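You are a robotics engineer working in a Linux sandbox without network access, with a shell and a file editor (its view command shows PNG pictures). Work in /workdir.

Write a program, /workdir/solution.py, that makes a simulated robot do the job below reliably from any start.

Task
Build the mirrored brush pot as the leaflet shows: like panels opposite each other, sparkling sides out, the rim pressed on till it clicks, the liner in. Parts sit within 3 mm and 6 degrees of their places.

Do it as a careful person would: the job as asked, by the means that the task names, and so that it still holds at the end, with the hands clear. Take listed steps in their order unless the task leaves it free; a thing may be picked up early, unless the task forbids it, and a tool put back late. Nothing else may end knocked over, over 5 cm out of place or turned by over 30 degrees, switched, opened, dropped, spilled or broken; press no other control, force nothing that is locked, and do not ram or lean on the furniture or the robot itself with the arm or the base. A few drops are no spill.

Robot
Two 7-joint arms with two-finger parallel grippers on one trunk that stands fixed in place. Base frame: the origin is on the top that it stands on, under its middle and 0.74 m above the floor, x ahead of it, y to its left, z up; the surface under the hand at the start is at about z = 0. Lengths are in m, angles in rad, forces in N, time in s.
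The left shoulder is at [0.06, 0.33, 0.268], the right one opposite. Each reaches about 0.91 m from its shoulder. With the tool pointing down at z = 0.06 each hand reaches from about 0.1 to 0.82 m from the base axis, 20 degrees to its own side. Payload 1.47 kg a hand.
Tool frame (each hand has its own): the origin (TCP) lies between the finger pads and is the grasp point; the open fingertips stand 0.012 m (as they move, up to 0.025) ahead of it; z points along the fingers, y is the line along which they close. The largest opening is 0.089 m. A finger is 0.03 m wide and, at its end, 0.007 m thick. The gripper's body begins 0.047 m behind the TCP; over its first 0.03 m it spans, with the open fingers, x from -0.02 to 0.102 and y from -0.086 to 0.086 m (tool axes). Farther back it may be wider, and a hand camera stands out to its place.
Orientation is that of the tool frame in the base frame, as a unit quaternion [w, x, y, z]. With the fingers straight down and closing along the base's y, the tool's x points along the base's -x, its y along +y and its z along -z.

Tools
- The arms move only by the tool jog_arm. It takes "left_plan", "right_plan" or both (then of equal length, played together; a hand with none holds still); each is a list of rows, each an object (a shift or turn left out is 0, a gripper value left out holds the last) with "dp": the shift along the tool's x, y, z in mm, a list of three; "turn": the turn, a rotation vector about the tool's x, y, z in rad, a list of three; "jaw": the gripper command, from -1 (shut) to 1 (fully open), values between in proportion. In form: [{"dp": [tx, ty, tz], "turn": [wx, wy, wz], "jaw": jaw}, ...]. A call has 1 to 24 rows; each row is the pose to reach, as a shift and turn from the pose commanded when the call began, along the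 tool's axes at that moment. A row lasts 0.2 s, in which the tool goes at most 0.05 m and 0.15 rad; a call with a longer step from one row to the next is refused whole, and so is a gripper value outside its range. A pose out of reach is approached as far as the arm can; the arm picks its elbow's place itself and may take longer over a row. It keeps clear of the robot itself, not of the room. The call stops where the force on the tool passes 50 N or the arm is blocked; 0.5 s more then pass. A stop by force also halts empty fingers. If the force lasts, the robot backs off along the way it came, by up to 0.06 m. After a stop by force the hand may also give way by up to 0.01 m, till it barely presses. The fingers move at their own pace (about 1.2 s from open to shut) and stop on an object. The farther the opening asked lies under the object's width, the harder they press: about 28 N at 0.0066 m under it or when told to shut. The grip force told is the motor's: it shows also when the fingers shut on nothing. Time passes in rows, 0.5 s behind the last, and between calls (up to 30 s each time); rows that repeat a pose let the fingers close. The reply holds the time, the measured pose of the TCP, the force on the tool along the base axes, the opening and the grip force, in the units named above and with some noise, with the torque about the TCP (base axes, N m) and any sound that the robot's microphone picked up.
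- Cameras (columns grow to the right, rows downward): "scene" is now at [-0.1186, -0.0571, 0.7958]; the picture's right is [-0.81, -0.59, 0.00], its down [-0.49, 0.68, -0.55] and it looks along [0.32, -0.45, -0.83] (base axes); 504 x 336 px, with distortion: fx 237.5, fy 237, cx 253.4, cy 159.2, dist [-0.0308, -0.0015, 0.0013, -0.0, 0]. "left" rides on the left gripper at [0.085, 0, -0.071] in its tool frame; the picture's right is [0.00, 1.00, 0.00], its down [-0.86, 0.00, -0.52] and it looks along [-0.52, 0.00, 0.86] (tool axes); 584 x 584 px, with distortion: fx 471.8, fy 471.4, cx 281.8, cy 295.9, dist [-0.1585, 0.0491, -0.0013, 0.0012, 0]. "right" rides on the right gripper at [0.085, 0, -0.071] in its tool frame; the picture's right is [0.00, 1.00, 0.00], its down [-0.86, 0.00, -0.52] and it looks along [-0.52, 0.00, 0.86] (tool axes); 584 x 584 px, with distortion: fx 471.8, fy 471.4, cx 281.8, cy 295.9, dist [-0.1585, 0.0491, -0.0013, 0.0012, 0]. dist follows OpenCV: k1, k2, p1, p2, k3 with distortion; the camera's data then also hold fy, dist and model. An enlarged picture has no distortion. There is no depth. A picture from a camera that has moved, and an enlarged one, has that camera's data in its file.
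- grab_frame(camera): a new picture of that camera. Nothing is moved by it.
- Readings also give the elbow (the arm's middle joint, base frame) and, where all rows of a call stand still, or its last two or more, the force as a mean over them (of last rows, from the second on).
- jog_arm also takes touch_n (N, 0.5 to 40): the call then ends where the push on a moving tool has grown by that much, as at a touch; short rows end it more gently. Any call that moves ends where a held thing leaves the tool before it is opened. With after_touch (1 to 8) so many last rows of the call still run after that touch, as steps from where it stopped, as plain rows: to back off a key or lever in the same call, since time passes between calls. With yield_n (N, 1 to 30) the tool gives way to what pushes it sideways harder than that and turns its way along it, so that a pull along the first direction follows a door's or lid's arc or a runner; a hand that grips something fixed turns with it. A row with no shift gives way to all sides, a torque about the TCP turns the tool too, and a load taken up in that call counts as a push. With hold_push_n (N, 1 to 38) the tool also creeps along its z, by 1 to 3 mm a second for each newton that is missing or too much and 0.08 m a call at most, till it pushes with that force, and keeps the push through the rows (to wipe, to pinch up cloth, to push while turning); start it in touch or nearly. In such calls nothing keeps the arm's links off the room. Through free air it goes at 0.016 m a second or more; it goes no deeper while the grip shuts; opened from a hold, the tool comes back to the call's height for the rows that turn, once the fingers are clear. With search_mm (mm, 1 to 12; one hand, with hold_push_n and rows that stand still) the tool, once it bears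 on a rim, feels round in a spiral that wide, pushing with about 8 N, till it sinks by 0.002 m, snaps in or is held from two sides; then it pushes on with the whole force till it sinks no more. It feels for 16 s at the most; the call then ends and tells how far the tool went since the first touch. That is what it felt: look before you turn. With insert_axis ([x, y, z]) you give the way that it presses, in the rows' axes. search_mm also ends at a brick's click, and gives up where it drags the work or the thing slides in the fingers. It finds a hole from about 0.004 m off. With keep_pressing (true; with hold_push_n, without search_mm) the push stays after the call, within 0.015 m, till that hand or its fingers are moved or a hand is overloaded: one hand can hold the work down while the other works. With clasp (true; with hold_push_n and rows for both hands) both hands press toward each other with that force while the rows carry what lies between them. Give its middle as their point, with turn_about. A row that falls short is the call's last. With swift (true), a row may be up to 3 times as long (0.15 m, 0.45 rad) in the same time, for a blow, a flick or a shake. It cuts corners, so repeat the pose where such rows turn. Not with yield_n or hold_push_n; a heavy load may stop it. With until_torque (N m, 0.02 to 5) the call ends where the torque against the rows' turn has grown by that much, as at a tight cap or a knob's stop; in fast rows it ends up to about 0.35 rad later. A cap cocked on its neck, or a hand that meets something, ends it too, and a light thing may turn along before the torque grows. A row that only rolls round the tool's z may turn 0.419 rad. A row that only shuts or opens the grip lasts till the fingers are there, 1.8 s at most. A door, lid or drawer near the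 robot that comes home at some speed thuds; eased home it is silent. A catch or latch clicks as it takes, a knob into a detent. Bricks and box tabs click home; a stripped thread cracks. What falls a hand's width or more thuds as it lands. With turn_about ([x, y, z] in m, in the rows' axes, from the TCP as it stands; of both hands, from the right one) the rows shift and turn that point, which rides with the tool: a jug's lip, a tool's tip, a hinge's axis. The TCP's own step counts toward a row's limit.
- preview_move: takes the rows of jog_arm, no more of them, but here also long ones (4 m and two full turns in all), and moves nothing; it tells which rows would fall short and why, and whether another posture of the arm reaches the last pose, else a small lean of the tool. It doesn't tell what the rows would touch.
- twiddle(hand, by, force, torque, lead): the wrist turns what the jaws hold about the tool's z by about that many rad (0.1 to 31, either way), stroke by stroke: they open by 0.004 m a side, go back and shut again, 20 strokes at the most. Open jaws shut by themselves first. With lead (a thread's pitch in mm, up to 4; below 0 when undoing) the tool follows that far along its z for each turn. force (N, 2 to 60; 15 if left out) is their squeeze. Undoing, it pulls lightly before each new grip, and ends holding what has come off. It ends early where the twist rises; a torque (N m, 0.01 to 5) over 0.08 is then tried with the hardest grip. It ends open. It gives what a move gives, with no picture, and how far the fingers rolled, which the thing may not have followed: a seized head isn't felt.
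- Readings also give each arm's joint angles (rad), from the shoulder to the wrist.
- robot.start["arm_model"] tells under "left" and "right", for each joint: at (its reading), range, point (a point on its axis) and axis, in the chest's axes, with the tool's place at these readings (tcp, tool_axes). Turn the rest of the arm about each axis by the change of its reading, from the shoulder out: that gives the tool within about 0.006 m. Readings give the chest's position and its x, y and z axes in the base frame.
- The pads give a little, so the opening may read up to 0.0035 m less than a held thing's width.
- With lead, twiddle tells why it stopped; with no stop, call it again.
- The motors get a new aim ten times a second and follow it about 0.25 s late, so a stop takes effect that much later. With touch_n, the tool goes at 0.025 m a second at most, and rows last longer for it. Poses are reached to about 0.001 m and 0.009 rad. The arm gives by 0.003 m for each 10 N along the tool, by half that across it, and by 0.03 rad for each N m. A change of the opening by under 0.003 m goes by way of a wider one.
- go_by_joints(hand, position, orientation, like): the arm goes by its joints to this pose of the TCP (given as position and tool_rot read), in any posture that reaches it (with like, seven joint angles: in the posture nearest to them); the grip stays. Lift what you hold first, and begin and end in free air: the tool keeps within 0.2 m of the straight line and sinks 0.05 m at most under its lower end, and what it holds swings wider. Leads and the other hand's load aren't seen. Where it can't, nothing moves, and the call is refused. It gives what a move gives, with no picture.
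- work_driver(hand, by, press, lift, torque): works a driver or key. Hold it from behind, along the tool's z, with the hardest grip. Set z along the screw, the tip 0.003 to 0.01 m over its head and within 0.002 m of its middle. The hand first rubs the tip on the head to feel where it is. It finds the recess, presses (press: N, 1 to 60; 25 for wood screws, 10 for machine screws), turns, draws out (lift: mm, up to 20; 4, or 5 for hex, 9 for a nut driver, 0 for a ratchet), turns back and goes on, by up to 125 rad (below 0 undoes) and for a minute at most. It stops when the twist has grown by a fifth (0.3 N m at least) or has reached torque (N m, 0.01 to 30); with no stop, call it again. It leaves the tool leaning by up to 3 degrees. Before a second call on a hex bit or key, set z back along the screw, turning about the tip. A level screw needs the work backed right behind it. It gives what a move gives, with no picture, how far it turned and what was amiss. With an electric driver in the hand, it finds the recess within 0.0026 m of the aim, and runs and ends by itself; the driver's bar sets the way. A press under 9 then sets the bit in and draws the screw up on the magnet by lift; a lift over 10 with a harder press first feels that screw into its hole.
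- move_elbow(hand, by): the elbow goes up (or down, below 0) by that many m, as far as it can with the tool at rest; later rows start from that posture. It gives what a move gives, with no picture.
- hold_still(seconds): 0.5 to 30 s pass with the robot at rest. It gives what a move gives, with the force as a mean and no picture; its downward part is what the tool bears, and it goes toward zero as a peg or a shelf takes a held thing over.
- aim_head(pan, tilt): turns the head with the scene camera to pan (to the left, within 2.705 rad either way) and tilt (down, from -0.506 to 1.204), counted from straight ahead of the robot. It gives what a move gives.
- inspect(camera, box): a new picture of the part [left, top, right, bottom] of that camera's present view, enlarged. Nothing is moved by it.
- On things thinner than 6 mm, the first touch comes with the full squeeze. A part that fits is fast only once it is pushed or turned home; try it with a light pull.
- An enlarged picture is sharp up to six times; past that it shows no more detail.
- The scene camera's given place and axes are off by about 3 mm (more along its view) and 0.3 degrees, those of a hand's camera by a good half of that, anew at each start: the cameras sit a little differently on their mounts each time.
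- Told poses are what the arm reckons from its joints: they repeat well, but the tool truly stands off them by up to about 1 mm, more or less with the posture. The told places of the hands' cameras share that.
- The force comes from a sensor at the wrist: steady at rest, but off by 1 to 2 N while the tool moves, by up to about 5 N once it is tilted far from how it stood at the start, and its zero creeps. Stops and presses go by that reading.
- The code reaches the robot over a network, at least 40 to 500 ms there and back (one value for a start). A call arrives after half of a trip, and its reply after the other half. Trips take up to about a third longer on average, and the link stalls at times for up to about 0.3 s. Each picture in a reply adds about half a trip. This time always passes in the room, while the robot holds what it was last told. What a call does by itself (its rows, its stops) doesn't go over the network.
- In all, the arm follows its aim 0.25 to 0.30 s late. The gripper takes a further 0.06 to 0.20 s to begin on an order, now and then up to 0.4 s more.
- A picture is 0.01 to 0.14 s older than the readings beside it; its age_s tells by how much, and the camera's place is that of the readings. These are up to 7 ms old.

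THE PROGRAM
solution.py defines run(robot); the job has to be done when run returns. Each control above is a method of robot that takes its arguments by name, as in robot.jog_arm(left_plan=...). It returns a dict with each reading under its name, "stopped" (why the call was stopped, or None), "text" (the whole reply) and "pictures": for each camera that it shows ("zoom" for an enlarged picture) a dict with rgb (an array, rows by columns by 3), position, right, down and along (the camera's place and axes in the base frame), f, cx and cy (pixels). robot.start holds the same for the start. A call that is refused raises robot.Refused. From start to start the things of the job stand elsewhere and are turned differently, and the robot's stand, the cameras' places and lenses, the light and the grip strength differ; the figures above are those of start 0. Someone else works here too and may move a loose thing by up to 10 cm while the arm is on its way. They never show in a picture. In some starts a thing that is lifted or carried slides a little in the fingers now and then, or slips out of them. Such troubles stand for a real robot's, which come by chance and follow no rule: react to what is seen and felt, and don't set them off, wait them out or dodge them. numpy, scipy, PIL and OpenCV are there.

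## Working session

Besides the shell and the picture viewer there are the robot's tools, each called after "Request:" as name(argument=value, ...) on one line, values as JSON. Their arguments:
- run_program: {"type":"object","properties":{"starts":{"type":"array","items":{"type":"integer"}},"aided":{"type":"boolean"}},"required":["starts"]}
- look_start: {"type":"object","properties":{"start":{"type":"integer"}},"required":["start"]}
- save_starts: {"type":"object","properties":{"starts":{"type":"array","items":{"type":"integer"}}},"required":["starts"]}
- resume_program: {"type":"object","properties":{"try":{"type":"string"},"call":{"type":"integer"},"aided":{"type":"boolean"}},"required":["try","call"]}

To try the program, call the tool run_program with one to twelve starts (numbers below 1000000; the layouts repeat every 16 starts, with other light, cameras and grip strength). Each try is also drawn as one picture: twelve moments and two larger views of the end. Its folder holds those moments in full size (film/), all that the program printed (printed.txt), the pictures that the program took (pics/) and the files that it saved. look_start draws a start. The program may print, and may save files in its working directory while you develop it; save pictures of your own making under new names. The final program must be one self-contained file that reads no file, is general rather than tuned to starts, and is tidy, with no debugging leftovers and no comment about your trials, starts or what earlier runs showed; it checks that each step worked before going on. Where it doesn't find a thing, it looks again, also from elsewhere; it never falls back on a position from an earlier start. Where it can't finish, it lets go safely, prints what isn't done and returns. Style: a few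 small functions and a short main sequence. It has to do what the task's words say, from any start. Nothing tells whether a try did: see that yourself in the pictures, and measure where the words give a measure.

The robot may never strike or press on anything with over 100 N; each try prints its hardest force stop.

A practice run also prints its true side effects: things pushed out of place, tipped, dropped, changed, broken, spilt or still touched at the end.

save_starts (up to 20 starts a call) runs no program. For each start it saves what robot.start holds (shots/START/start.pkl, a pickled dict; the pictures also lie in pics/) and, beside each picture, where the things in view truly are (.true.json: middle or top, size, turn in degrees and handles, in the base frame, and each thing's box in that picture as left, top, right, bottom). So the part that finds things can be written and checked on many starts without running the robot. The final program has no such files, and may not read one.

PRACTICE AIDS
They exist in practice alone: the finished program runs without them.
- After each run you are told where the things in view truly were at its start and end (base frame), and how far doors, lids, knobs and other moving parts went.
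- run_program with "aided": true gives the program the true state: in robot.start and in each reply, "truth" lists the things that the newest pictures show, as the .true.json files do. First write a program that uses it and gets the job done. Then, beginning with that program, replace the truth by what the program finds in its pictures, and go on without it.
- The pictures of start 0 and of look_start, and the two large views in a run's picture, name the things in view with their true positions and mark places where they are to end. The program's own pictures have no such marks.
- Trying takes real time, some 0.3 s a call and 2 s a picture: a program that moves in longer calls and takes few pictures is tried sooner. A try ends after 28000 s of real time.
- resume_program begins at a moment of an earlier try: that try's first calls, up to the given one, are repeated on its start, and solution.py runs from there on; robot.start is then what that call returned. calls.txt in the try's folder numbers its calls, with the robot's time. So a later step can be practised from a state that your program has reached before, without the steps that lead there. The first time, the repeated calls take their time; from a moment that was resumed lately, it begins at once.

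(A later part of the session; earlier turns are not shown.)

```bash
cd /workdir && ls && cat mk.sh lg.sh && wc -l src/* && cat src/a_geom.py src/b_vision.py
```

```text
dev
lg.sh
log.txt
mk.sh
pics
runs
shots
solution.py
src
start0
#!/bin/bash
# mk.sh [dev files...]: build solution.py
cd /workdir; cat src/[a-z]_*.py "$@" > solution.py; python3 -c "import ast;ast.parse(open('solution.py').read())" && python3 -c "import solution" && wc -l solution.py; rm -rf __pycache__
#!/bin/bash
# lg.sh run pattern [tail]
cd /workdir; grep -E "$2" runs/${1/_/_start}/log.txt | sed -E 's/ pic[0-9]+//; s/ [0-9.]+s$//; s/row [0-9]+ \(right hand\): //; s/the force on the tool changed.{0,14}/TOUCH /; s/  */ /g; s/\[ /[/g; s/ \]/]/g; s/-0\. /0 /g; s/\. / /g; s/\.\]/]/g' | cut -c1-230 | tail -${3:-200}
  170 src/a_geom.py
  186 src/b_vision.py
  110 src/c_arm.py
  150 src/d_bench.py
  163 src/e_job.py
  779 total
"""Builds the mirrored brush pot with the right arm, guided by its hand camera, touch and sound.

Poses are 4x4 matrices in the base frame. A thing's frame lies in the middle of the face it stands on.
"""
import re
from collections import namedtuple
from contextlib import suppress
from copy import copy
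from itertools import product

import cv2
import numpy as np
from scipy.optimize import linear_sum_assignment
from scipy.spatial import ConvexHull, cKDTree
from scipy.spatial.transform import Rotation

MM = 0.001
QUARTER = np.pi / 2


class Trouble(Exception):
    """A step did not work out."""


# ---------------------------------------------------------------- poses

def pose(x=0., y=0., z=0., yaw=0., pitch=0., roll=0.):
    T = np.eye(4)
    T[:3, :3] = Rotation.from_euler('ZYX', [yaw, pitch, roll]).as_matrix()
    T[:3, 3] = x, y, z
    return T


def from_vector(v):
    """The pose of a shift and a rotation vector."""
    T = np.eye(4)
    T[:3, :3] = Rotation.from_rotvec(v[3:]).as_matrix()
    T[:3, 3] = v[:3]
    return T


def to_vector(T):
    return np.r_[T[:3, 3], Rotation.from_matrix(T[:3, :3]).as_rotvec()]


def inv(T):
    return np.linalg.inv(T)


def apply(T, points):
    return np.asarray(points) @ T[:3, :3].T + T[:3, 3]


def raised(T, by):
    return pose(z=by) @ T


def yaw_of(T):
    return np.arctan2(T[1, 0], T[0, 0])


def wrap(angle, period=2 * np.pi):
    return (angle + period / 2) % period - period / 2


def norm(v):
    return np.linalg.norm(v, axis=-1)


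# ---------------------------------------------------------------- shapes (sizes in mm)

def rectangle(wide, deep, x=0, y=0):
    return np.array([(-1, -1), (1, -1), (1, 1), (-1, 1)]) * (wide / 2, deep / 2) + (x, y)


def circle(radius):
    angles = np.arange(48) * np.pi / 24
    return radius * np.c_[np.cos(angles), np.sin(angles)]


def loop(outline, z):
    corners = [(x, y, z) for x, y in outline]
    return list(zip(corners, corners[1:] + corners[:1]))


def prism(outline, low, high):
    return loop(outline, low) + loop(outline, high) + [((x, y, low), (x, y, high)) for x, y in outline]


def sample(edges, least):
    """Points along edges, with the edges' directions."""
    points, ways = [], []
    for a, b in np.array(edges, float):
        count = max(least, round(norm(b - a) / 2))
        points += [a + (b - a) * (k + 0.5) / count for k in range(count)]
        ways += [(b - a) / norm(b - a)] * count
    return np.array(points) * MM, np.array(ways)


class Shape:
    """The edges that a camera can see of a thing, and the convex solids that it is made of."""

    def __init__(self, name, edges, solids, period=QUARTER, least=4):
        self.name, self.period = name, period
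        self.points, self.ways = sample(edges, least)
        corners = [np.reshape(solid, (-1, 3)) * MM for solid in solids]
        self.solids = [np.unique(ConvexHull(c).equations.round(6), axis=0) for c in corners]
        self.top = self.points[:, 2].max()

    def hides(self, eye, points):
        """Which points (in the thing's frame) lie behind it, seen from the eye."""
        hidden = np.zeros(len(points), bool)
        for planes in self.solids:
            height = planes[:, :3] @ eye + planes[:, 3] + 0.05 * MM
            slope = (points - eye) @ planes[:, :3].T + 1e-12
            at = -height / slope
            hidden |= np.where(slope < 0, at, 0).max(1).clip(0) < np.where(slope > 0, at, 1).min(1).clip(None, 1)
        return hidden


def joined(things):
    """One shape made of (shape, pose) pairs."""
    whole = copy(things[0][0])
    whole.points = np.vstack([apply(T, shape.points) for shape, T in things])
    whole.ways = np.vstack([shape.ways @ T[:3, :3].T for shape, T in things])
    whole.solids = [planes @ inv(T) for shape, T in things for planes in shape.solids]
    whole.top = whole.points[:, 2].max()
    return whole


SIGNS = [(-1, -1), (1, -1), (1, 1), (-1, 1)]
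POST_SECTION = [(-8, -8), (8, -8), (8, -2.5), (4, -2.5), (4, 2.5), (8, 2.5),
                (8, 8), (2.5, 8), (2.5, 4), (-2.5, 4), (-2.5, 8), (-8, 8)]
POST_LIPS = [rectangle(4, 5.5, 6, -5.25), rectangle(5.5, 4, -5.25, 6), rectangle(5.5, 5.5, 5.25, 5.25)]
TENON = prism(rectangle(8, 8), -8.5, 118.5) + loop(rectangle(5.6, 5.6), -11) + loop(rectangle(5.6, 5.6), 121)
PANEL_EDGES = prism(rectangle(62, 4), 4, 104) + loop(rectangle(58, 2.4), 0) + loop(rectangle(58, 2.4), 108)


def block(name, wide, deep, high, holes=()):
    body = prism(rectangle(wide, deep), 0, high)
    return Shape(name, body + [edge for hole in holes for edge in loop(hole, high)], [body],
                 period=QUARTER if wide == deep else np.pi)


FOOT = block('foot', 116, 116, 24, [rectangle(8.8, 8.8, 36 * i, 36 * j) for i, j in SIGNS])
POST_BLOCK = block('post block', 104, 104, 24)
PANEL_BLOCK = block('panel block', 178, 90, 34)
POST = Shape('post',
             loop(POST_SECTION, 0) + [((x, y, 0), (x, y, 108)) for x, y in POST_SECTION] + TENON
             + [((-8, -8, 110), (-8, 7, 110)), ((-8, -8, 110), (7, -8, 110))],
             [TENON, prism(rectangle(12, 12, -2, -2), 0, 110)] + [prism(lip, 0, 108) for lip in POST_LIPS])
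GROOVE = Shape('groove', [((8, y, 25), (8, y, 105)) for y in (-2.5, 2.5)], [prism(rectangle(16, 16), 0, 110)])
PANEL = Shape('panel', PANEL_EDGES, [PANEL_EDGES], least=8)
RIM = Shape('rim', prism(rectangle(94, 94), 0, 14) + prism(rectangle(56, 56), 0, 14),
            [prism(bar, 0, 14) for side in (-37.5, 37.5)
             for bar in (rectangle(94, 19, 0, side), rectangle(19, 94, side, 0))])
LINER = Shape('liner', loop(circle(26.95), 0) + loop(circle(26.95), 136) + loop(circle(25.45), 136),
              [prism(circle(26.95), 0, 136)], period=0.01, least=2)
FINGER_SOLIDS = [prism(rectangle(31, 9, 0, 4.3), -42, 0.5), prism(rectangle(20, 16, 0, 8), -45, -6),
                 loop(rectangle(30, 16, 0, 16), -28) + loop(rectangle(36, 60, 0, 30), -75)]
FINGER = Shape('finger', FINGER_SOLIDS[0], FINGER_SOLIDS)


def fingertip(opening):
    """How far the fingertips stand ahead of the TCP."""
    return np.interp(opening, [0, 0.03, 0.055, 0.07, 0.089], [0.025, 0.0245, 0.022, 0.0185, 0.012])


def fingers(tool, opening):
    return [(FINGER, tool @ pose(yaw=side) @ pose(0, opening / 2, fingertip(opening))) for side in (0, np.pi)]


# ---------------------------------------------------------------- pictures

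COLOURS = {  # bounds on log(red / green) and log(green / blue), with the table as grey
    'stone': ((-0.12, -0.2), (0.03, -0.03)), 'wood': ((0.12, 0.1), (0.32, 0.36)),
    'gold': ((-0.1, 0.37), (0.6, 3)), 'teal': ((-3, -0.3), (-0.3, 0.2))}


def colour_ratios(rgb):
    return -np.diff(np.log(cv2.GaussianBlur(rgb.astype(np.float32), (0, 0), 1.5) + 8), axis=2)


def has_colour(ratios, colour):
    low, high = COLOURS[colour]
    return ((ratios > low) & (ratios < high)).all(-1)


def edge_field(rgb, blur=1.):
    """Per pixel a vector: its length tells how surely an edge is there, its angle is twice that of its normal."""
    smooth = cv2.GaussianBlur(np.log(rgb.astype(np.float32) + 40), (0, 0), blur)
    gx, gy = (cv2.Sobel(smooth, -1, *order, scale=1 / 8) for order in ((1, 0), (0, 1)))
    energy = (gx * gx + gy * gy).sum(2, keepdims=True)
    noise = max(np.median(energy[energy > 0]), np.float32(5e-6))
    return np.stack([(gx * gx - gy * gy).sum(2), 2 * (gx * gy).sum(2)], -1) / (energy + 8 * noise)


def doubled(normals):
    x, y = normals.T
    return np.c_[x * x - y * y, 2 * x * y]


def lookup(image, pixels):
    return cv2.remap(image, np.ascontiguousarray(pixels, np.float32), None, cv2.INTER_LINEAR)


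def told_camera(data):
    T = np.eye(4)
    T[:3] = np.stack([data[key] for key in ('right', 'down', 'along', 'position')], 1)
    return from_vector(to_vector(T))


def project(lens, camera, points):
    x, y, depth = np.moveaxis(apply(inv(camera), points), -1, 0)
    x, y = (np.clip(c / np.maximum(depth, MM), -1.5, 1.5) for c in (x, y))
    k1, k2, p1, p2, k3 = lens.get('dist', np.zeros(5))
    r2 = x * x + y * y
    k = 1 + r2 * (k1 + r2 * (k2 + r2 * k3))
    x, y = x * k + 2 * p1 * x * y + p2 * (r2 + 2 * x * x), y * k + 2 * p2 * x * y + p1 * (r2 + 2 * y * y)
    return np.stack([lens['f'] * x + lens['cx'], lens.get('fy', lens['f']) * y + lens['cy']], -1)


class Picture:
    """A picture with its camera's pose and the (shape, pose) pairs that may stand in its view."""

    def __init__(self, data, camera, in_view=()):
        self.data, self.rgb, self.camera, self.in_view = data, data['rgb'], camera, list(in_view)
        self.field = edge_field(self.rgb)
        self.smooth = cv2.GaussianBlur(self.rgb.astype(np.float32), (0, 0), 1.)

    def project(self, points):
        return project(self.data, self.camera, points)

    def covers(self, pixels):
        return ((pixels > 4) & (pixels < np.array(self.rgb.shape[1::-1]) - 5)).all(-1)

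    def sees(self, points, things):
        seen = self.covers(self.project(points))
        for shape, T in things:
            seen[seen] = ~shape.hides(apply(inv(T), self.camera[:3, 3]), apply(inv(T), points[seen]))
        return seen

    def outline(self, shape, T):
        """A thing's visible edge points: their pixels, their normals, and how they move as the thing is moved."""
        seen = self.sees(apply(T, shape.points), [(shape, T)] + self.in_view)
        points = shape.points[seen]
        pixels = self.project(apply(T, points))
        way = self.project(apply(T, points + 0.1 * MM * shape.ways[seen])) - pixels
        motion = [self.project(apply(T @ from_vector(nudge), points)) - pixels for nudge in 1e-5 * np.eye(6)]
        return pixels, way[:, ::-1] * (1, -1) / (norm(way)[:, None] + 1e-12), np.stack(motion, -1) / 1e-5

    def nearest_edges(self, pixels, normals, reach):
        """How far along each normal the strongest edge lies, in pixels, and how well it runs the right way."""
        steps = np.arange(-reach - 1, reach + 1.1, 0.5)
        profile = lookup(self.smooth, pixels[:, None] + steps[:, None] * normals[:, None])
        slope = norm(profile[:, 2:] - profile[:, :-2])
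        peak = slope[:, 1:-1].argmax(1)
        a, b, c = (slope[np.arange(len(peak)), peak + k] for k in range(3))
        offset = steps[peak + 2] + np.clip(0.25 * (c - a) / np.maximum(2 * b - a - c, 1e-6), -0.5, 0.5)
        agreement = (lookup(self.field, (pixels + offset[:, None] * normals)[None])[0] * doubled(normals)).sum(1)
        return offset, agreement.clip(0) * (b >= np.maximum(a, c))


def candidates(shape, colour, pictures):
    """Likely poses of a thing that stands on the table, best first, by the outline and colour of its top."""
    step = 2.5 * MM
    x, y = np.meshgrid(np.arange(-0.16, 0.64, step), np.arange(-1.06, 0.26, step))
    evidence, views = 0, 0
    for picture in pictures:
        plane = np.stack([x, y, np.full_like(x, shape.top)], -1)
        seen = picture.sees(plane.reshape(-1, 3), picture.in_view).reshape(*x.shape, 1)
        ratios, pixels = colour_ratios(picture.rgb), picture.project(plane)
        tinted = has_colour(lookup(ratios - np.median(ratios, (0, 1)), pixels), colour)
        evidence += np.dstack([edge_field(lookup(picture.smooth, pixels), 0.6), tinted]) * seen
        views += seen
    evidence = (evidence / np.maximum(views, 1.2)).astype(np.float32)
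    half = int(norm(shape.points[:, :2]).max() / step) + 2
    yaws = np.arange(0, shape.period, np.radians(3))
    scores = [cv2.matchTemplate(evidence, stencil(shape, yaw, half, step), cv2.TM_CCORR) for yaw in yaws]
    best, turn, found = np.max(scores, 0), np.argmax(scores, 0), []
    for _ in range(3):
        _, score, _, (i, j) = cv2.minMaxLoc(best)
        found.append((score, pose(x[0, i + half], y[j + half, 0], 0, yaws[turn[j, i]])))
        cv2.circle(best, (i, j), 16, -1, -1)
    return found


def stencil(shape, yaw, half, step):
    """What a thing's top looks like in plan: two layers for its edges and one for its area."""
    layers = np.zeros((2 * half + 1, 2 * half + 1, 3), np.float32)
    on_top = shape.points[:, 2] > shape.top - 0.01 * MM
    cells = np.round(apply(pose(yaw=yaw), shape.points[on_top])[:, :2] / step).astype(int) + half
    layers[cells[:, 1], cells[:, 0], :2] = -doubled(apply(pose(yaw=yaw), shape.ways[on_top])[:, :2])
    layers /= len(np.unique(cells, axis=0))
    below = np.array([(i, j, -1) for j, i in product(range(-half, half + 1), repeat=2)]) * step
    area = shape.hides(np.array([0, 0, 99.]), apply(pose(yaw=-yaw), below)).reshape(layers.shape[:2])
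    layers[..., 2] = 0.6 * area / area.sum()
    return layers


def search(shape, T, picture, span):
    """The pose within span (shifts and turns in the thing's frame) whose edges agree best with the picture."""
    axes = np.diag(span)[span > 0]
    for _ in range(8):
        pixels, normals, motion = (a[::len(a) // 400 + 1] for a in picture.outline(shape, T))
        if len(pixels) < 10 or not len(axes):
            break
        share, travel, mix = np.linalg.svd(np.einsum('ni,nik->nk', normals, motion) @ axes.T, full_matrices=False)
        axes, travel, step = mix @ axes, 0.6 * travel * np.abs(share).max(0), 0.7
        while np.prod(2 * np.round(travel / step) + 1) > 12000:
            step *= 1.15
        counts = np.round(travel / step).astype(int)
        moves = np.array(list(product(*[np.arange(-n, n + 1) / max(n, 1) for n in counts]))) @ axes
        places = pixels + np.einsum('nik,mk->mni', motion, moves, optimize=True)
        field = cv2.GaussianBlur(picture.field, (0, 0), step / 2)
        T = T @ from_vector(moves[np.argmax(lookup(field, places).reshape(len(moves), -1) @ doubled(normals).ravel())])
        axes = axes * np.minimum(3 / np.maximum(counts, 1), 0.8)[:, None]
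        if step < 1:
            break
    return T


def stand_alone(pixels, normals):
    """Which edge points have no second edge so near that the two blur into one."""
    gaps = pixels[:, None] - pixels
    across = np.abs(np.einsum('mni,mi->mn', gaps, normals))
    return ~((norm(gaps) < 6) & (across > 0.6) & (across < 3.5) & (np.abs(normals @ normals.T) > 0.95)).any(1)


def fit(shape, guess, picture, span, slack):
    """A thing's pose and how well its edges are seen there (0 to 1).

    It is searched for within span of the guess; in the ways not searched it may stray by about slack.
    """
    T, spread, score = search(shape, guess, picture, span), np.maximum(span, slack), 0.
    for reach in (3, 2, 1.5, 1.5, 1):
        pixels, normals, motion = (a[::len(a) // 900 + 1] for a in picture.outline(shape, T))
        if len(pixels) < 10:
            return T, 0.
        offset, agreement = picture.nearest_edges(pixels, normals, reach)
        trust = np.where(stand_alone(pixels, normals), TRUST, TRUST / 10) / len(pixels)
        weight = trust * agreement ** 2 / (1 + (3 * offset / reach) ** 2)
        J = np.einsum('ni,nik->nk', normals, motion)
        change = np.linalg.solve(J.T * weight @ J + np.diag(spread ** -2.),
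                                 J.T * weight @ offset - to_vector(inv(guess) @ T) / spread ** 2)
        T, score = T @ from_vector(change), agreement.mean()
    return T, score


def leeway(x=0., y=0., z=0., roll=0., pitch=0., yaw=0.):
    """Shifts in mm and turns in degrees as a vector."""
    return np.r_[np.array([x, y, z]) * MM, np.radians([roll, pitch, yaw])]


TRUST = 30
LEVEL = leeway(0.3, 0.3, 0.7, 0.15, 0.15, 0.3)
```

```bash
cd /workdir && cat src/c_arm.py src/d_bench.py
```

```text
# ---------------------------------------------------------------- the arm

FLIP = pose(roll=np.pi)
WIDE_OPEN = 0.089
TRAVEL_HEIGHT = 0.32
HAND = MM * np.array([(0, 0, -247, 65), (0, 0, -150, 45), (70, 0, -80, 40), (0, -20, -60, 45), (0, 20, -60, 45),
                      (0, -18, 12, 16), (0, 18, 12, 16)])  # wrist, body, camera, knuckles and fingers as balls
COLUMN_RADIUS = 0.065


def downward(x=0., y=0., z=0., heading=0., lean=0.):
    """A pose of the tool with the fingers down, the camera toward heading and the wrist leaning that way."""
    return pose(x, y, z, heading, lean) @ FLIP


class Arm:
    def __init__(self, robot, hand):
        self.robot, self.hand = robot, hand
        self.base = pose(0.06, 0.33 if hand == 'left' else -0.33)
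        self.sounds, self.load = [], []  # the load is given as (shape, pose in the tool's frame) pairs
        self.read(robot.start)
        self.aim = self.tool
        self.lens = robot.grab_frame(camera=hand)['pictures'][hand]
        self.mount, self.mount_error = inv(self.tool) @ told_camera(self.lens), np.eye(4)

    def read(self, reply):
        self.tool = pose(*reply[self.hand + '_position'])
        self.tool[:3, :3] = Rotation.from_quat(np.roll(reply[self.hand + '_tool_rot'], -1)).as_matrix()
        self.opening, self.twist = reply[self.hand + '_opening'], -reply[self.hand + '_joint angles'][6]
        self.sounds += re.findall(r'\w+', str(reply.get('heard', '')))

    def follow(self, aim, stopped):
        """Keeps track of the commanded pose: rows count from it, and the readings scatter round it."""
        error = to_vector(inv(aim) @ self.tool)
        lost = stopped or norm(error[:3]) > 2 * MM or norm(error[3:]) > 0.015
        self.aim = self.tool if lost else aim @ from_vector(0.3 * error)

    def polar(self, T):
        """A tool pose as bearing, radius and height from the arm's column, and the tool's twist, lean and roll."""
        T = inv(self.base) @ T @ FLIP
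        bearing = np.arctan2(T[1, 3], T[0, 3])
        heading, lean, roll = Rotation.from_matrix(T[:3, :3]).as_euler('ZYX')
        return np.array([bearing, norm(T[:2, 3]), T[2, 3], wrap(heading - bearing), lean, roll])

    def from_polar(self, bearing, radius, height, twist=0., lean=0., roll=0.):
        return self.base @ pose(yaw=bearing) @ pose(radius, 0, height, twist, lean, roll) @ FLIP

    def ease(self, T):
        """How well a tool pose suits the arm: the reach to spare in m, less for a leaning, twisted or far hand."""
        radii = norm(apply(inv(self.base) @ T, HAND[:, :3])[:, :2])
        shoulder = apply(inv(T) @ self.base, (0, 0, 0.268))
        fold = np.hypot(norm(shoulder[:2]) - 0.076, shoulder[2] + 0.247) - 0.104
        spare = min(0.03, 1.5 * fold, *(radii - HAND[:, 3] - COLUMN_RADIUS))
        return (spare + 3 * min(spare - 0.005, 0) - 0.02 * np.arccos(min(-T[2, 2], 1))
                - 0.15 * max(abs(self.polar(T)[3]) - 2.6, 0) ** 2 - 0.05 * max(radii.max() - 0.35, 0))

    def jog(self, path, opening=None, **options):
        """Leads the tool through the poses. Tells whether it got there without a touch."""
        jaw = {} if opening is None or self.load else {'jaw': 2 * opening / WIDE_OPEN - 1}
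        for first in range(0, len(path), 24):
            steps = [to_vector(inv(self.aim) @ T) for T in path[first:first + 24]]
            rows = [dict(dp=list(step[:3] / MM), turn=list(step[3:]), **jaw) for step in steps]
            reply = self.robot.jog_arm(**{self.hand + '_plan': rows}, **options)
            self.read(reply)
            self.follow(self.aim @ from_vector(steps[-1]), reply['stopped'])
            if 'as much as was asked' in (reply['stopped'] or ''):
                return False
            if reply['stopped']:
                raise Trouble(reply['stopped'])
        return True

    def move(self, T, stride=0.04, **options):
        """Goes straight to a pose."""
        whole = to_vector(inv(self.aim) @ T)
        count = min(24, int(max(norm(whole[:3]) / stride, norm(whole[3:]) / 0.12)) + 1)
        return self.jog([self.aim @ from_vector(whole * (k + 1) / count) for k in range(count)], **options)

    def travel(self, T, opening=None, height=TRAVEL_HEIGHT):
        """Goes to a pose over the top of everything, round the arm's column."""
        def climb(place):
            aloft = np.r_[place[:2], max(place[2], height), place[3:]]
            return [place, aloft, np.r_[place[0], np.clip(place[1], 0.22, 0.32), aloft[2:]]]
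        start, path = self.polar(self.aim), []
        start[3] = self.twist + wrap(start[3] - self.twist)
        end = self.polar(T)
        near = norm(T[:2, 3] - self.aim[:2, 3]) < 0.015 and norm(end[3:] - start[3:]) < 0.2
        stations = [start, end] if near else climb(start) + climb(end)[::-1]
        for a, b in zip(stations, stations[1:]):
            d = b - a
            count = max(norm(d[:3] * (0.32, 1, 1)) / 0.04, norm([d[0] + d[3], d[4], d[5]]) / 0.11)
            path += [self.from_polar(*place) for place in np.linspace(a, b, int(np.ceil(count)) + 1)]
        self.jog(path, opening)

    def grip(self, opening):
        self.jog([self.aim], opening)

    def look(self, points=None, in_view=()):
        """A picture from the hand camera, enlarged to the points if there are any."""
        if points is None:
            data = self.robot.grab_frame(camera=self.hand)['pictures'][self.hand]
        else:
            pixels, size = project(self.lens, self.tool @ self.mount, points), np.array(self.lens['rgb'].shape[1::-1])
            half = min(np.ptp(pixels, axis=0).max() / 2 + 24, size.min() / 2)
            middle = np.clip((pixels.min(0) + pixels.max(0)) / 2, half, size - half)
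            box = [int(v) for v in np.r_[middle - half, middle + half]]
            data = self.robot.inspect(camera=self.hand, box=box)['pictures']['zoom']
        hand = fingers(self.tool, self.opening) + [(shape, self.tool @ T) for shape, T in self.load]
        return Picture(data, told_camera(data) @ self.mount_error, hand + list(in_view))


# ---------------------------------------------------------------- the parts

def turned(T, count):
    return [pose(yaw=2 * np.pi * k / count) @ T for k in range(count)]


def grips(count, *places):
    """Tool poses in a part's frame, upright and leaning, in count turns about the part."""
    return [raised(grip, 0.009 * lean) for place in places for lean in (0, 0.18, 0.35)
            for grip in turned(downward(*place, lean=lean), count)]


# stand: what it waits in; spots: its places on the foot; depth: how far it goes in; width: where it is gripped
Kind = namedtuple('Kind', 'name shape stand spots depth grips width')
SIDES = turned(pose(0, -0.036, 0.024), 4)
POSTS = Kind('post', POST, POST_BLOCK, turned(pose(-0.036, -0.036, 0.024), 4), 0.011, grips(4, (0, 0, 0.106)), 0.016)
MIRRORS = Kind('mirror panel', PANEL, PANEL_BLOCK, SIDES[0::2], 0.121, grips(2, (0, 0, 0.1)), 0.004)
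GLITTERS = MIRRORS._replace(name='glitter panel', spots=SIDES[1::2])
RIMS = Kind('rim', RIM, RIM, turned(pose(z=0.134), 4), 0.011, grips(4, (0, -0.0375, 0.027), (0, 0.0375, 0.027)), 0.019)
LINERS = Kind('liner', LINER, LINER, turned(pose(z=0.024), 4), 0.124, grips(12, (0, 0, 0.136)), 0.054)
POST_SOCKETS = [pose(0.029 * i, 0.029 * j, 0.024) for i, j in SIGNS]
PANEL_SLOTS = [pose(0.047 * i, 0.026 * j, 0.01) for i, j in SIGNS]
UNSORTED = {POST_BLOCK: [(copy(POSTS), T) for T in POST_SOCKETS], PANEL_BLOCK: [(copy(MIRRORS), T) for T in PANEL_SLOTS]}
STANDS = {FOOT: 'stone', PANEL_BLOCK: 'wood', POST_BLOCK: 'wood', RIM: 'gold', LINER: 'teal'}
SEEN = 0.4


# ---------------------------------------------------------------- finding things

class Bench:
    """Where the things stand, and which parts are in the blocks and on the foot."""

    def __init__(self, arm):
        self.arm, self.where, self.grey = arm, {}, None
        self.parts = {FOOT: [], RIM: [(RIMS, pose())], LINER: [(LINERS, pose())], **UNSORTED}

    def contents(self, stand):
        return [(kind.shape, T) for kind, T in self.parts[stand] if kind.shape is not stand]

    def things(self, without=None):
        return [(shape, self.where[stand] @ T) for stand in self.where if stand is not without
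                for shape, T in [(stand, pose())] + self.contents(stand)]

    def view(self, T, distance):
        """Brings the camera to look at the origin of T down its z."""
        cameras = [T @ camera for camera in turned(downward(z=distance), 12)]
        self.arm.travel(max((camera @ inv(self.arm.mount) for camera in cameras), key=self.arm.ease), WIDE_OPEN)

    def locate(self, stand):
        """Measures a thing anew from where the hand is. Gives the picture, or None if the thing is not there."""
        shape, guess = joined([(stand, pose())] + self.contents(stand)), self.where[stand]
        picture = self.arm.look(apply(guess, shape.points), self.things(without=stand))
        if stand is not FOOT:
            shape = stand
            picture.in_view += [(part, guess @ T) for part, T in self.contents(stand)]
        self.where[stand], score = fit(shape, guess, picture, leeway(12, 12, 5, yaw=7), LEVEL)
        if score < SEEN:
            del self.where[stand]
            raise Trouble('the %s is not where it was' % stand.name)
        return picture

    def confirm(self, stand, guess):
        if all(norm(guess[:2, 3] - T[:2, 3]) > 0.07 for T in self.where.values()):
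            self.where[stand] = guess
            self.view(raised(guess, stand.top), 0.42 - stand.top)
            with suppress(Trouble):
                self.locate(stand)

    def survey(self, wanted):
        """Looks over the table for the wanted things, from other places again if some are not found."""
        for radius, height, shift in (0.3, 0.42, 0), (0.36, 0.48, -0.35), (0.25, 0.4, 0.35):
            if all(stand in self.where for stand in wanted):
                return
            pictures = []
            for bearing in np.radians([-80, -35, 10, 55]):
                self.arm.travel(self.arm.from_polar(bearing + shift, radius, height, 0, -0.45), WIDE_OPEN)
                pictures.append(self.arm.look())
            self.grey = np.median([colour_ratios(picture.rgb) for picture in pictures], (0, 1, 2))
            for stand in (stand for stand in wanted if stand not in self.where):
                for score, guess in candidates(stand, STANDS[stand], pictures):
                    if score > 0.6 and stand not in self.where:
                        self.confirm(stand, guess)
        for stand in set(wanted) - set(self.where):
            raise Trouble('the %s was not found' % stand.name)

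    def calibrate(self):
        """Finds how the camera truly sits on the hand, from three views of the foot."""
        arm, turns, places = self.arm, [], []
        bearing, radius = arm.polar(self.where[FOOT] @ FLIP)[:2]
        for twist in 1.7, 0, -1.7:
            arm.travel(arm.from_polar(bearing, max(radius, 0.17), 0.22, twist), height=0.22)
            turns.append(np.c_[-self.locate(FOOT).camera[:3, :3], np.eye(3)[:, :2]])
            places.append(self.where[FOOT][:3, 3])
        arm.mount_error = pose(*np.linalg.lstsq(np.vstack(turns), np.hstack(places), rcond=None)[0][:3])

    def both_sides(self, block, heading):
        """Pictures of a block from two opposite sides, each with the block's pose in it."""
        self.parts[block], views = UNSORTED[block], []
        for side in turned(pose(z=0.075, yaw=heading, pitch=0.5), 2):
            self.view(self.where[block] @ side, 0.33)
            views.append((self.locate(block), self.where[block]))
        return views

    def count_posts(self):
        """Notes which sockets of the block hold a post, and which way its grooves face."""
        views, found = self.both_sides(POST_BLOCK, -QUARTER / 2), []
        for socket in POST_SOCKETS:
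            ways = [socket @ turn for turn in turned(pose(), 4)]
            faces = np.array([max(groove(picture, block @ way) for picture, block in views) for way in ways])
            pairs = faces + np.roll(faces, -1)
            _log('grooves', faces * 100)
            if pairs.max() > 0.7:
                found.append((POSTS, ways[pairs.argmax()]))
        self.parts[POST_BLOCK] = found

    def count_panels(self):
        """Notes which slots of the block hold which panel, and which of its sides sparkles."""
        views, found = self.both_sides(PANEL_BLOCK, -QUARTER), []
        for slot in PANEL_SLOTS:
            grains, tints = zip(*[sparkle(picture, block @ slot) for picture, block in views])
            front = np.argmax(grains)
            _log('sparkle', np.array(grains) * 1000, (tints[front] - self.grey) * 100)
            if max(grains) > max(0.015, 1.5 * min(grains)):
                kind = GLITTERS if has_colour(tints[front] - self.grey, 'gold') else MIRRORS
                found.append((kind, slot @ pose(yaw=np.pi * front)))
        self.parts[PANEL_BLOCK] = found

    def ease(self, stand, grasps):
        """How well each of the tool poses in a thing's frame suits the arm and keeps clear of the other things."""
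        others = cKDTree(joined(self.things(without=stand)).points)
        tools = [self.where[stand] @ grasp for grasp in grasps]
        gaps = [(others.query(apply(T, HAND[:, :3]))[0] - HAND[:, 3]).min() for T in tools]
        return [self.arm.ease(T) + min(gap - 0.015, 0) for T, gap in zip(tools, gaps)]


def groove(picture, post):
    """How clearly a groove shows on the face toward the post's x."""
    pixels, normals, _ = Picture(picture.data, picture.camera).outline(GROOVE, post)
    return picture.nearest_edges(pixels, normals, 3)[1].mean() if len(pixels) > 40 else 0.


def sparkle(picture, panel):
    """How speckled the upper half of a panel looks, and its colour."""
    x, z = np.meshgrid(np.arange(-24, 24, 0.5), np.arange(55, 95, 0.5))
    patch = lookup(picture.rgb, picture.project(apply(panel, np.stack([x, 0 * x, z], -1) * MM)))
    light = np.log(patch.mean(2) + 8)
    grain = cv2.GaussianBlur(light, (0, 0), 1.2) - cv2.GaussianBlur(light, (0, 0), 4)
    return np.median(np.abs(grain)), np.median(colour_ratios(patch), (0, 1))
```

```bash
cd /workdir && cat src/e_job.py dev/trace.py dev/lib.py dev/show.py
```

```text
# ---------------------------------------------------------------- handling the parts

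def stock(bench, kind):
    return [T for other, T in bench.parts[kind.stand] if other is kind]


def choose(bench, kind):
    """Which part to take next, by which grip, and to which spot, so that the arm can reach the others too."""
    foot = bench.where[FOOT]
    parts = stock(bench, kind)
    spots = [spot for spot in kind.spots if not any(spot is T for _, T in bench.parts[FOOT])]
    taking = np.array([bench.ease(kind.stand, part @ kind.grips) for part in parts])
    setting = np.array([bench.ease(FOOT, spot @ kind.grips) for spot in spots])
    both = taking[:, None] + setting
    pairs = zip(*linear_sum_assignment(both.max(2), maximize=True))
    i, j = max(pairs, key=lambda pair: bench.arm.polar(foot @ spots[pair[1]] @ FLIP)[1])
    return parts[i], kind.grips[both[i, j].argmax()], spots[j]


def take_hold(bench, kind, stand, grasp):
    """Grips a part. The grasp is the tool's pose in the frame of the thing that the part stands in."""
    arm = bench.arm
    arm.travel(raised(bench.where[stand] @ grasp, 0.07), kind.width + 0.018)
    bench.locate(stand)
    grasp = on_table(bench.where[stand]) @ grasp
    arm.move(raised(grasp, 0.055))
    arm.move(grasp, touch_n=5)
    if norm(arm.tool[:3, 3] - grasp[:3, 3]) > 3 * MM:
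        raise Trouble('the fingers met something on the way to the ' + kind.name)
    arm.grip(0)
    if abs(arm.opening - kind.width) > 2.5 * MM:
        raise Trouble('the fingers missed the ' + kind.name)


def on_table(T):
    return pose(*T[:2, 3], 0, yaw_of(T))


def measure_load(arm):
    """The pose of the held part in the tool's frame."""
    (shape, held), load = arm.load[0], joined(arm.load)
    picture = arm.look(apply(arm.tool, load.points))
    picture.in_view = fingers(arm.tool, arm.opening)
    between_fingers = search(load, arm.tool, picture, leeway(y=2, roll=0.6))
    T, score = fit(load, between_fingers, picture, leeway(2, 0, 8, pitch=3), leeway(1, 1, 1, 0.3, 1, 0.5))
    if score < 0.2:
        raise Trouble('the %s is not seen in the fingers' % shape.name)
    arm.load = [(shape, inv(arm.tool) @ T @ held)]
    return arm.load[0][1]


def insert(bench, kind, spot):
    """Lines the held part up over its spot and lowers it until it sits."""
    arm = bench.arm
    short = 0.011 if kind is LINERS else 0
    for _ in range(5):
        bench.survey([FOOT])
        arm.travel(raised(bench.where[FOOT] @ spot @ inv(arm.load[0][1]), kind.depth + 0.02))
        held = measure_load(arm)
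        try:
            bench.locate(FOOT)
        except Trouble as trouble:
            print(trouble)
            continue
        seat = on_table(bench.where[FOOT]) @ spot @ inv(held)
        arm.move(raised(seat, kind.depth + 0.004))
        heights = np.arange(kind.depth + 0.003, short - 0.006, -0.0015)
        arm.jog([raised(seat, height) for k, height in enumerate(heights)
                 if k < 13 or k % 30 == 0 or height < short + 0.006], touch_n=7)
        if arm.tool[2, 3] - seat[2, 3] < short + 0.004:
            return
        print('early stop', kind.name, round((arm.tool[2, 3] - seat[2, 3]) * 1000))
        arm.move(raised(seat, kind.depth + 0.015), 0.01)
    raise Trouble('the %s does not go in' % kind.name)


def let_go(arm):
    arm.load = []
    arm.grip(min(arm.opening + 0.015, WIDE_OPEN))
    arm.move(raised(arm.aim, 0.07), 0.015)


def square_up(bench, kind, grasp):
    """Straightens a part on the foot by closing the fingers on it."""
    take_hold(bench, kind, FOOT, grasp)
    let_go(bench.arm)


def check_seated(bench, kind, spot):
    bench.locate(FOOT)
    place = bench.where[FOOT] @ spot
    picture = bench.arm.look(apply(place, kind.shape.points), [t for t in bench.things() if not np.allclose(t[1], place)])
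    T, score = fit(kind.shape, place, picture, leeway(1, 1, 6), leeway(1, 1, 1, 0.5, 0.5, 2))
    if score < 0.3 or norm(T[:3, 3] - place[:3, 3]) > 3 * MM:
        print('the %s does not sit in its place' % kind.name)


def make_room(bench):
    """Tows the foot by a post away from the arm's column, if it is too near for the hand to get all round it."""
    arm, foot = bench.arm, on_table(bench.where[FOOT])
    outward = foot[:3, 3] - arm.base[:3, 3]
    if norm(outward) > 0.17:
        return
    way = max(((foot @ turn)[:3, 0] for turn in turned(pose(), 4)), key=lambda axis: axis @ outward)
    spot, grip = max(((spot, grip) for _, spot in bench.parts[FOOT] for grip in POSTS.grips
                      if abs((foot @ spot @ grip)[:3, 1] @ way) > 0.9), key=lambda pair: arm.ease(foot @ pair[0] @ pair[1]))
    take_hold(bench, POSTS, FOOT, spot @ grip)
    length = min((0.18 - norm(outward)) * norm(outward) / (way @ outward), 0.04)
    start = raised(arm.aim, 0.0015)
    arm.move(start)
    arm.move(pose(*way * (length + 0.005)) @ start, 0.003, touch_n=20)
    arm.move(pose(*way * -0.002) @ arm.aim)
    bench.where[FOOT] = pose(*(arm.tool - start)[:2, 3]) @ foot
    arm.move(raised(arm.aim, -0.0015))
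    let_go(arm)
    square_up(bench, POSTS, spot @ grip)


def add(bench, kind):
    """Fetches one part and sets it on the foot."""
    arm = bench.arm
    bench.survey([FOOT, kind.stand])
    if not stock(bench, kind):
        bench.count_posts() if kind is POSTS else bench.count_panels()
    if not stock(bench, kind):
        raise Trouble('no %s was found' % kind.name)
    part, grip, spot = choose(bench, kind)
    take_hold(bench, kind, kind.stand, part @ grip)
    bench.parts[kind.stand] = [entry for entry in bench.parts[kind.stand] if entry[1] is not part]
    bench.where.pop(kind.shape, None)
    arm.load = [(kind.shape, inv(grip))]
    arm.move(raised(arm.aim, 0.03), 0.006)
    insert(bench, kind, spot)
    let_go(arm)
    bench.parts[FOOT].append((kind, spot))
    if kind is LINERS:
        grasps = turned(downward(z=0.173), 4)
        for pair in grasps[0::2], grasps[1::2]:
            square_up(bench, kind, pair[np.argmax(bench.ease(FOOT, pair))])
    check_seated(bench, kind, spot)


def run(robot):
    left = Arm(robot, 'left')
    left.move(raised(left.tool, 0.38 - left.tool[2, 3]))
    left.move(pose(*((0.36, 0.2, 0.38) - left.tool[:3, 3])) @ left.tool)
    bench = Bench(Arm(robot, 'right'))
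    bench.survey(list(STANDS))
    bench.calibrate()
    for number, kind in enumerate([POSTS] * 4 + [MIRRORS] * 2 + [GLITTERS] * 2 + [RIMS, LINERS]):
        for attempt in range(4):
            try:
                add(bench, kind)
                break
            except Trouble as trouble:
                print('trouble', number, trouble)
                if attempt == 3 or bench.arm.gripping or 'left the tool' in str(trouble):
                    return aftermath(bench)
                let_go(bench.arm)
        if number == 0:
            make_room(bench)


# ================================================================ DEV TRACE
import pickle as _pk, sys as _sys, time as _time, traceback as _tb
np.set_printoptions(precision=1, suppress=True, linewidth=250)
_LOG = open('log.txt', 'w'); _FITS = []; _S = dict(n=0, truth=[], all={})
def _log(*a): print(*a, file=_LOG, flush=True)
_print = print
def _md(v): return np.r_[v[:3] * 1000, np.degrees(v[3:])]
def _who():
    f = _sys._getframe(2); o = []
    while f and len(o) < 3:
        n = f.f_code.co_name
        if not n.startswith(('_', '<')) and n not in ('jog', 'look', 'fit', 'call'): o.append(n)
        f = f.f_back
    return '<'.join(o[:2])
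class _Robot:
    def __init__(s, r): s._r = r; s.start = r.start; s.Refused = r.Refused; s._see(r.start)
    def _see(s, r):
        _S['last'] = (_S['truth'] + _S.get('last', []))[:150]; _S['truth'] = r.get('truth') or []
        for t in _S['truth']:
            if t['name'] in ('stone pot foot', 'post block', 'panel block', 'square pot rim', 'teal pot liner'):
                o = _S['all'].get(t['name'])
                if o and (norm(np.subtract(o['centre'], t['centre'])) > 0.003) and t['centre'][2] < 0.07:
                    _log('   ## TRUTH moved', t['name'], o['centre'], o['yaw'], '->', t['centre'], t['yaw'], t['tilt'])
                _S['all'][t['name']] = t
    def __getattr__(s, name):
        fn = getattr(s._r, name)
        def call(**kw):
            r = fn(**kw); _S['n'] += 1
            if r.get('pictures'):
                s._see(r)
                for p in r['pictures'].values(): p['n'] = _S['n']; p['truth'] = _S['truth']
            elif 'right_position' in r:
                ex = ' '.join('%s=%s' % (k[:22], str(v)[:150]) for k, v in r.items() if k == 'heard' or 'reach' in k or not k.startswith(('left', 'right', 'chest', 'head', 'text', 'pictures', 'truth', 'stop', 'clock')))
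                _log(_S['n'], 't%.0f' % r['clock'], _who(), np.array(r['right_position']) * 1000, 'F', np.array(r['right_force']), 'o%.1f g%.0f q7 %.2f' % (r['right_opening'] * 1000, r['right_gripper_force'], r['right_joint angles'][6]), (r['stopped'] or '')[11:72], ex)
            return r
        return call
_NAMES = {'foot': 'foot', 'post block': 'post block', 'panel block': 'panel block', 'post': 'grooved', 'panel': 'r panel', 'rim': 'rim', 'liner': 'liner'}
_fit = fit
def fit(shape, guess, picture, span, slack):
    t0 = _time.process_time(); T, score = _fit(shape, guess, picture, span, slack)
    first, inner = getattr(shape, '_things', [(shape, np.eye(4))])[0]
    mid = np.array([0, 0, {'post': .055, 'rim': .009}.get(first.name, first.top / 2)]); P = T @ inner; c = apply(P, mid); err = ''
    ts = [t for t in picture.data.get('truth', []) if _NAMES.get(first.name, '?') in t['name']]
    if ts:
        t = min(ts, key=lambda t: norm(t['centre'] - c)); err = 'ERR %s yaw %.1f tilt %s/%.1f' % ((c - t['centre']) * 1000, np.degrees(wrap(yaw_of(P) - np.radians(t['yaw']), 2 * np.pi if first.name in ('post', 'panel') else first.period)), t['tilt'], np.degrees(np.arccos(min(P[2, 2], 1))))
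        if _who().startswith('measure_held'): err += ' SLID %s' % (guess[:3, :3].T @ (t['centre'] - apply(guess @ inner, mid)) * 1000)
    _log('   fit#%d pic%s' % (len(_FITS), picture.data.get('n')), _who(), shape.name, '%.2f' % score, _md(to_vector(inv(guess) @ T)), err, '%.1fs' % (_time.process_time() - t0))
    flat = lambda things: [(s.name, M) for s, M in things]
    _FITS.append(dict(who=_who(), shape=flat(getattr(shape, '_things', [(shape, np.eye(4))])), guess=guess, data={k: v for k, v in picture.data.items() if k != 'rgb'}, camera=picture.camera, in_view=flat(picture.in_view), span=span, slack=slack, T=T, score=score))
    return T, score
_joined = joined
def joined(things):
    w = _joined(things); w._things = [(s2, T @ T2) for s, T in things for s2, T2 in getattr(s, '_things', [(s, np.eye(4))])]; return w
def print(*a, **k):
    _print(*a, **k)
    if 'file' not in k: _print('>>>>', *a, file=_LOG, flush=True)
def aftermath(bench):
    arm = bench.arm; arm.look()
    for b in np.radians([-70, -20, 45]):
        arm.travel(arm.from_polar(b, 0.3, 0.42, 0, -0.45)); arm.look()
        for t in _S['truth']:
            if t['tilt'] > 5 and t['centre'][2] < 0.3 and 'leaflet' not in t['name']: print('  odd', t['name'], t['centre'], t['yaw'], t['tilt'])
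_read = Arm.read
def _read2(s, r): _read(s, r); s.gripping = r[s.hand + '_gripper_force'] > 5 and s.opening > 0.002
Arm.read = _read2
def _verdict(robot):
    T = _S['truth'] + _S['last']; f = [t for t in T if 'foot' in t['name']]
    if not f: return
    F = inv(pose(*f[0]['centre'][:2], 0, np.radians(f[0]['yaw']))); o = {}
    for t in T[::-1]:
        c = apply(F, t['centre'])
        if norm(c[:2]) < 0.06 and 'foot' not in t['name']:
            g = np.round(c[:2] / .036); z, y0 = {'post': (.079, 135), 'panel': (.078, 90), 'rim': (.143, 0), 'liner': (.092, 0)}[t['name'].split()[-1]]
            dy = wrap(t['yaw'] - f[0]['yaw'] - np.degrees(np.arctan2(g[1], g[0])) - y0, 360 if y0 else 90 if z > .1 else .1)
            o[t['name'][:2], *g] = (norm(c - [*g * .036, z]) * 1000, max(abs(dy), t['tilt']))
    print('VERDICT', len(o), 'parts, worst mm/deg', np.max(list(o.values()), 0) if o else '')
_run = run
def run(robot):
    try: _run(_Robot(robot)); _verdict(robot)
    except Exception: print(_tb.format_exc()[-700:])
    finally: _pk.dump(_FITS, open('fits.pkl', 'wb'))
import pickle,time,json,sys,glob,os
from PIL import Image
exec(''.join(open(f).read() for f in sorted(glob.glob('/workdir/src/[a-z]_*.py'))))
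np.set_printoptions(precision=2,suppress=True,linewidth=200)
SHAPES={v.name:v for v in list(globals().values()) if isinstance(v,Shape)}
def mmdeg(v): return np.r_[v[:3]*1000,np.degrees(v[3:])]
def draw(pic,items,txt='',k=1,every=1):
    im=np.clip(255*(pic.rgb/max(np.percentile(pic.rgb,99),1))**0.8,0,255).astype(np.uint8); im=cv2.resize(im,None,fx=k,fy=k,interpolation=cv2.INTER_CUBIC if k>1 else cv2.INTER_AREA)
    for sh,T in items:
        for u in pic.outline(sh,T)[0][::every]:
            x,y=np.round((u+.5)*k-.5).astype(int); im[y,x]=(255,0,255) if sh.name not in ('post','rim') else (0,0,255)
    im=np.ascontiguousarray(im[::-1,::-1])
    cv2.putText(im,txt,(3,14),0,0.5,(0,255,0)); return im
def sheet(ims,c,out='/tmp/v.png'):
    h=max(i.shape[0] for i in ims); w=max(i.shape[1] for i in ims); W=np.zeros((h*((len(ims)+c-1)//c),w*min(c,len(ims)),3),np.uint8)
    for i,m in enumerate(ims): W[h*(i//c):h*(i//c)+m.shape[0],w*(i%c):w*(i%c)+m.shape[1]]=m
    Image.fromarray(W).save(out)
def rundir(r): return glob.glob(f'/workdir/runs/{r.replace("_","_start") if "start" not in r else os.path.basename(r)}')[0]
def fits(r): return pickle.load(open(rundir(r)+'/fits.pkl','rb'))
_IDX={}
def rgbof(r,d):
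    if r not in _IDX: _IDX[r]=[(f,json.load(open(f))) for f in sorted(glob.glob(rundir(r)+'/pics/*.json')) if 'true' not in f]
    f=min(_IDX[r],key=lambda e:norm(np.subtract(e[1]['position'],d['position']))*1000+sum(abs(e[1][k]-d[k]) for k in('f','cx','cy'))+100*abs(e[1].get('age_s',0)-d.get('age_s',0)))[0]
    return np.array(Image.open(f[:-5]+'.png').convert('RGB'))
def unpack(r,f):
    un=lambda L:[(SHAPES[n],M) for n,M in L]
    return joined(un(f['shape'])),Picture(dict(f['data'],rgb=rgbof(r,f['data'])),f['camera'],un(f['in_view']))
exec(open('/workdir/dev/lib.py').read())
# show.py cols scale run:fit,fit ...
ims=[]
for a in sys.argv[3:]:
    r,ks=a.split(':'); F=fits(r)
    for k in ks.split(','):
        raw=k.endswith('r'); k=int(k.rstrip('r')); f=F[k]; sh,p=unpack(r,f)
        ims.append(draw(p,[] if raw else [(sh,f['T'])],'%s #%d %s %.2f'%(r,k,f['who'][:22],f['score']),float(sys.argv[2])))
sheet(ims,int(sys.argv[1]))
```

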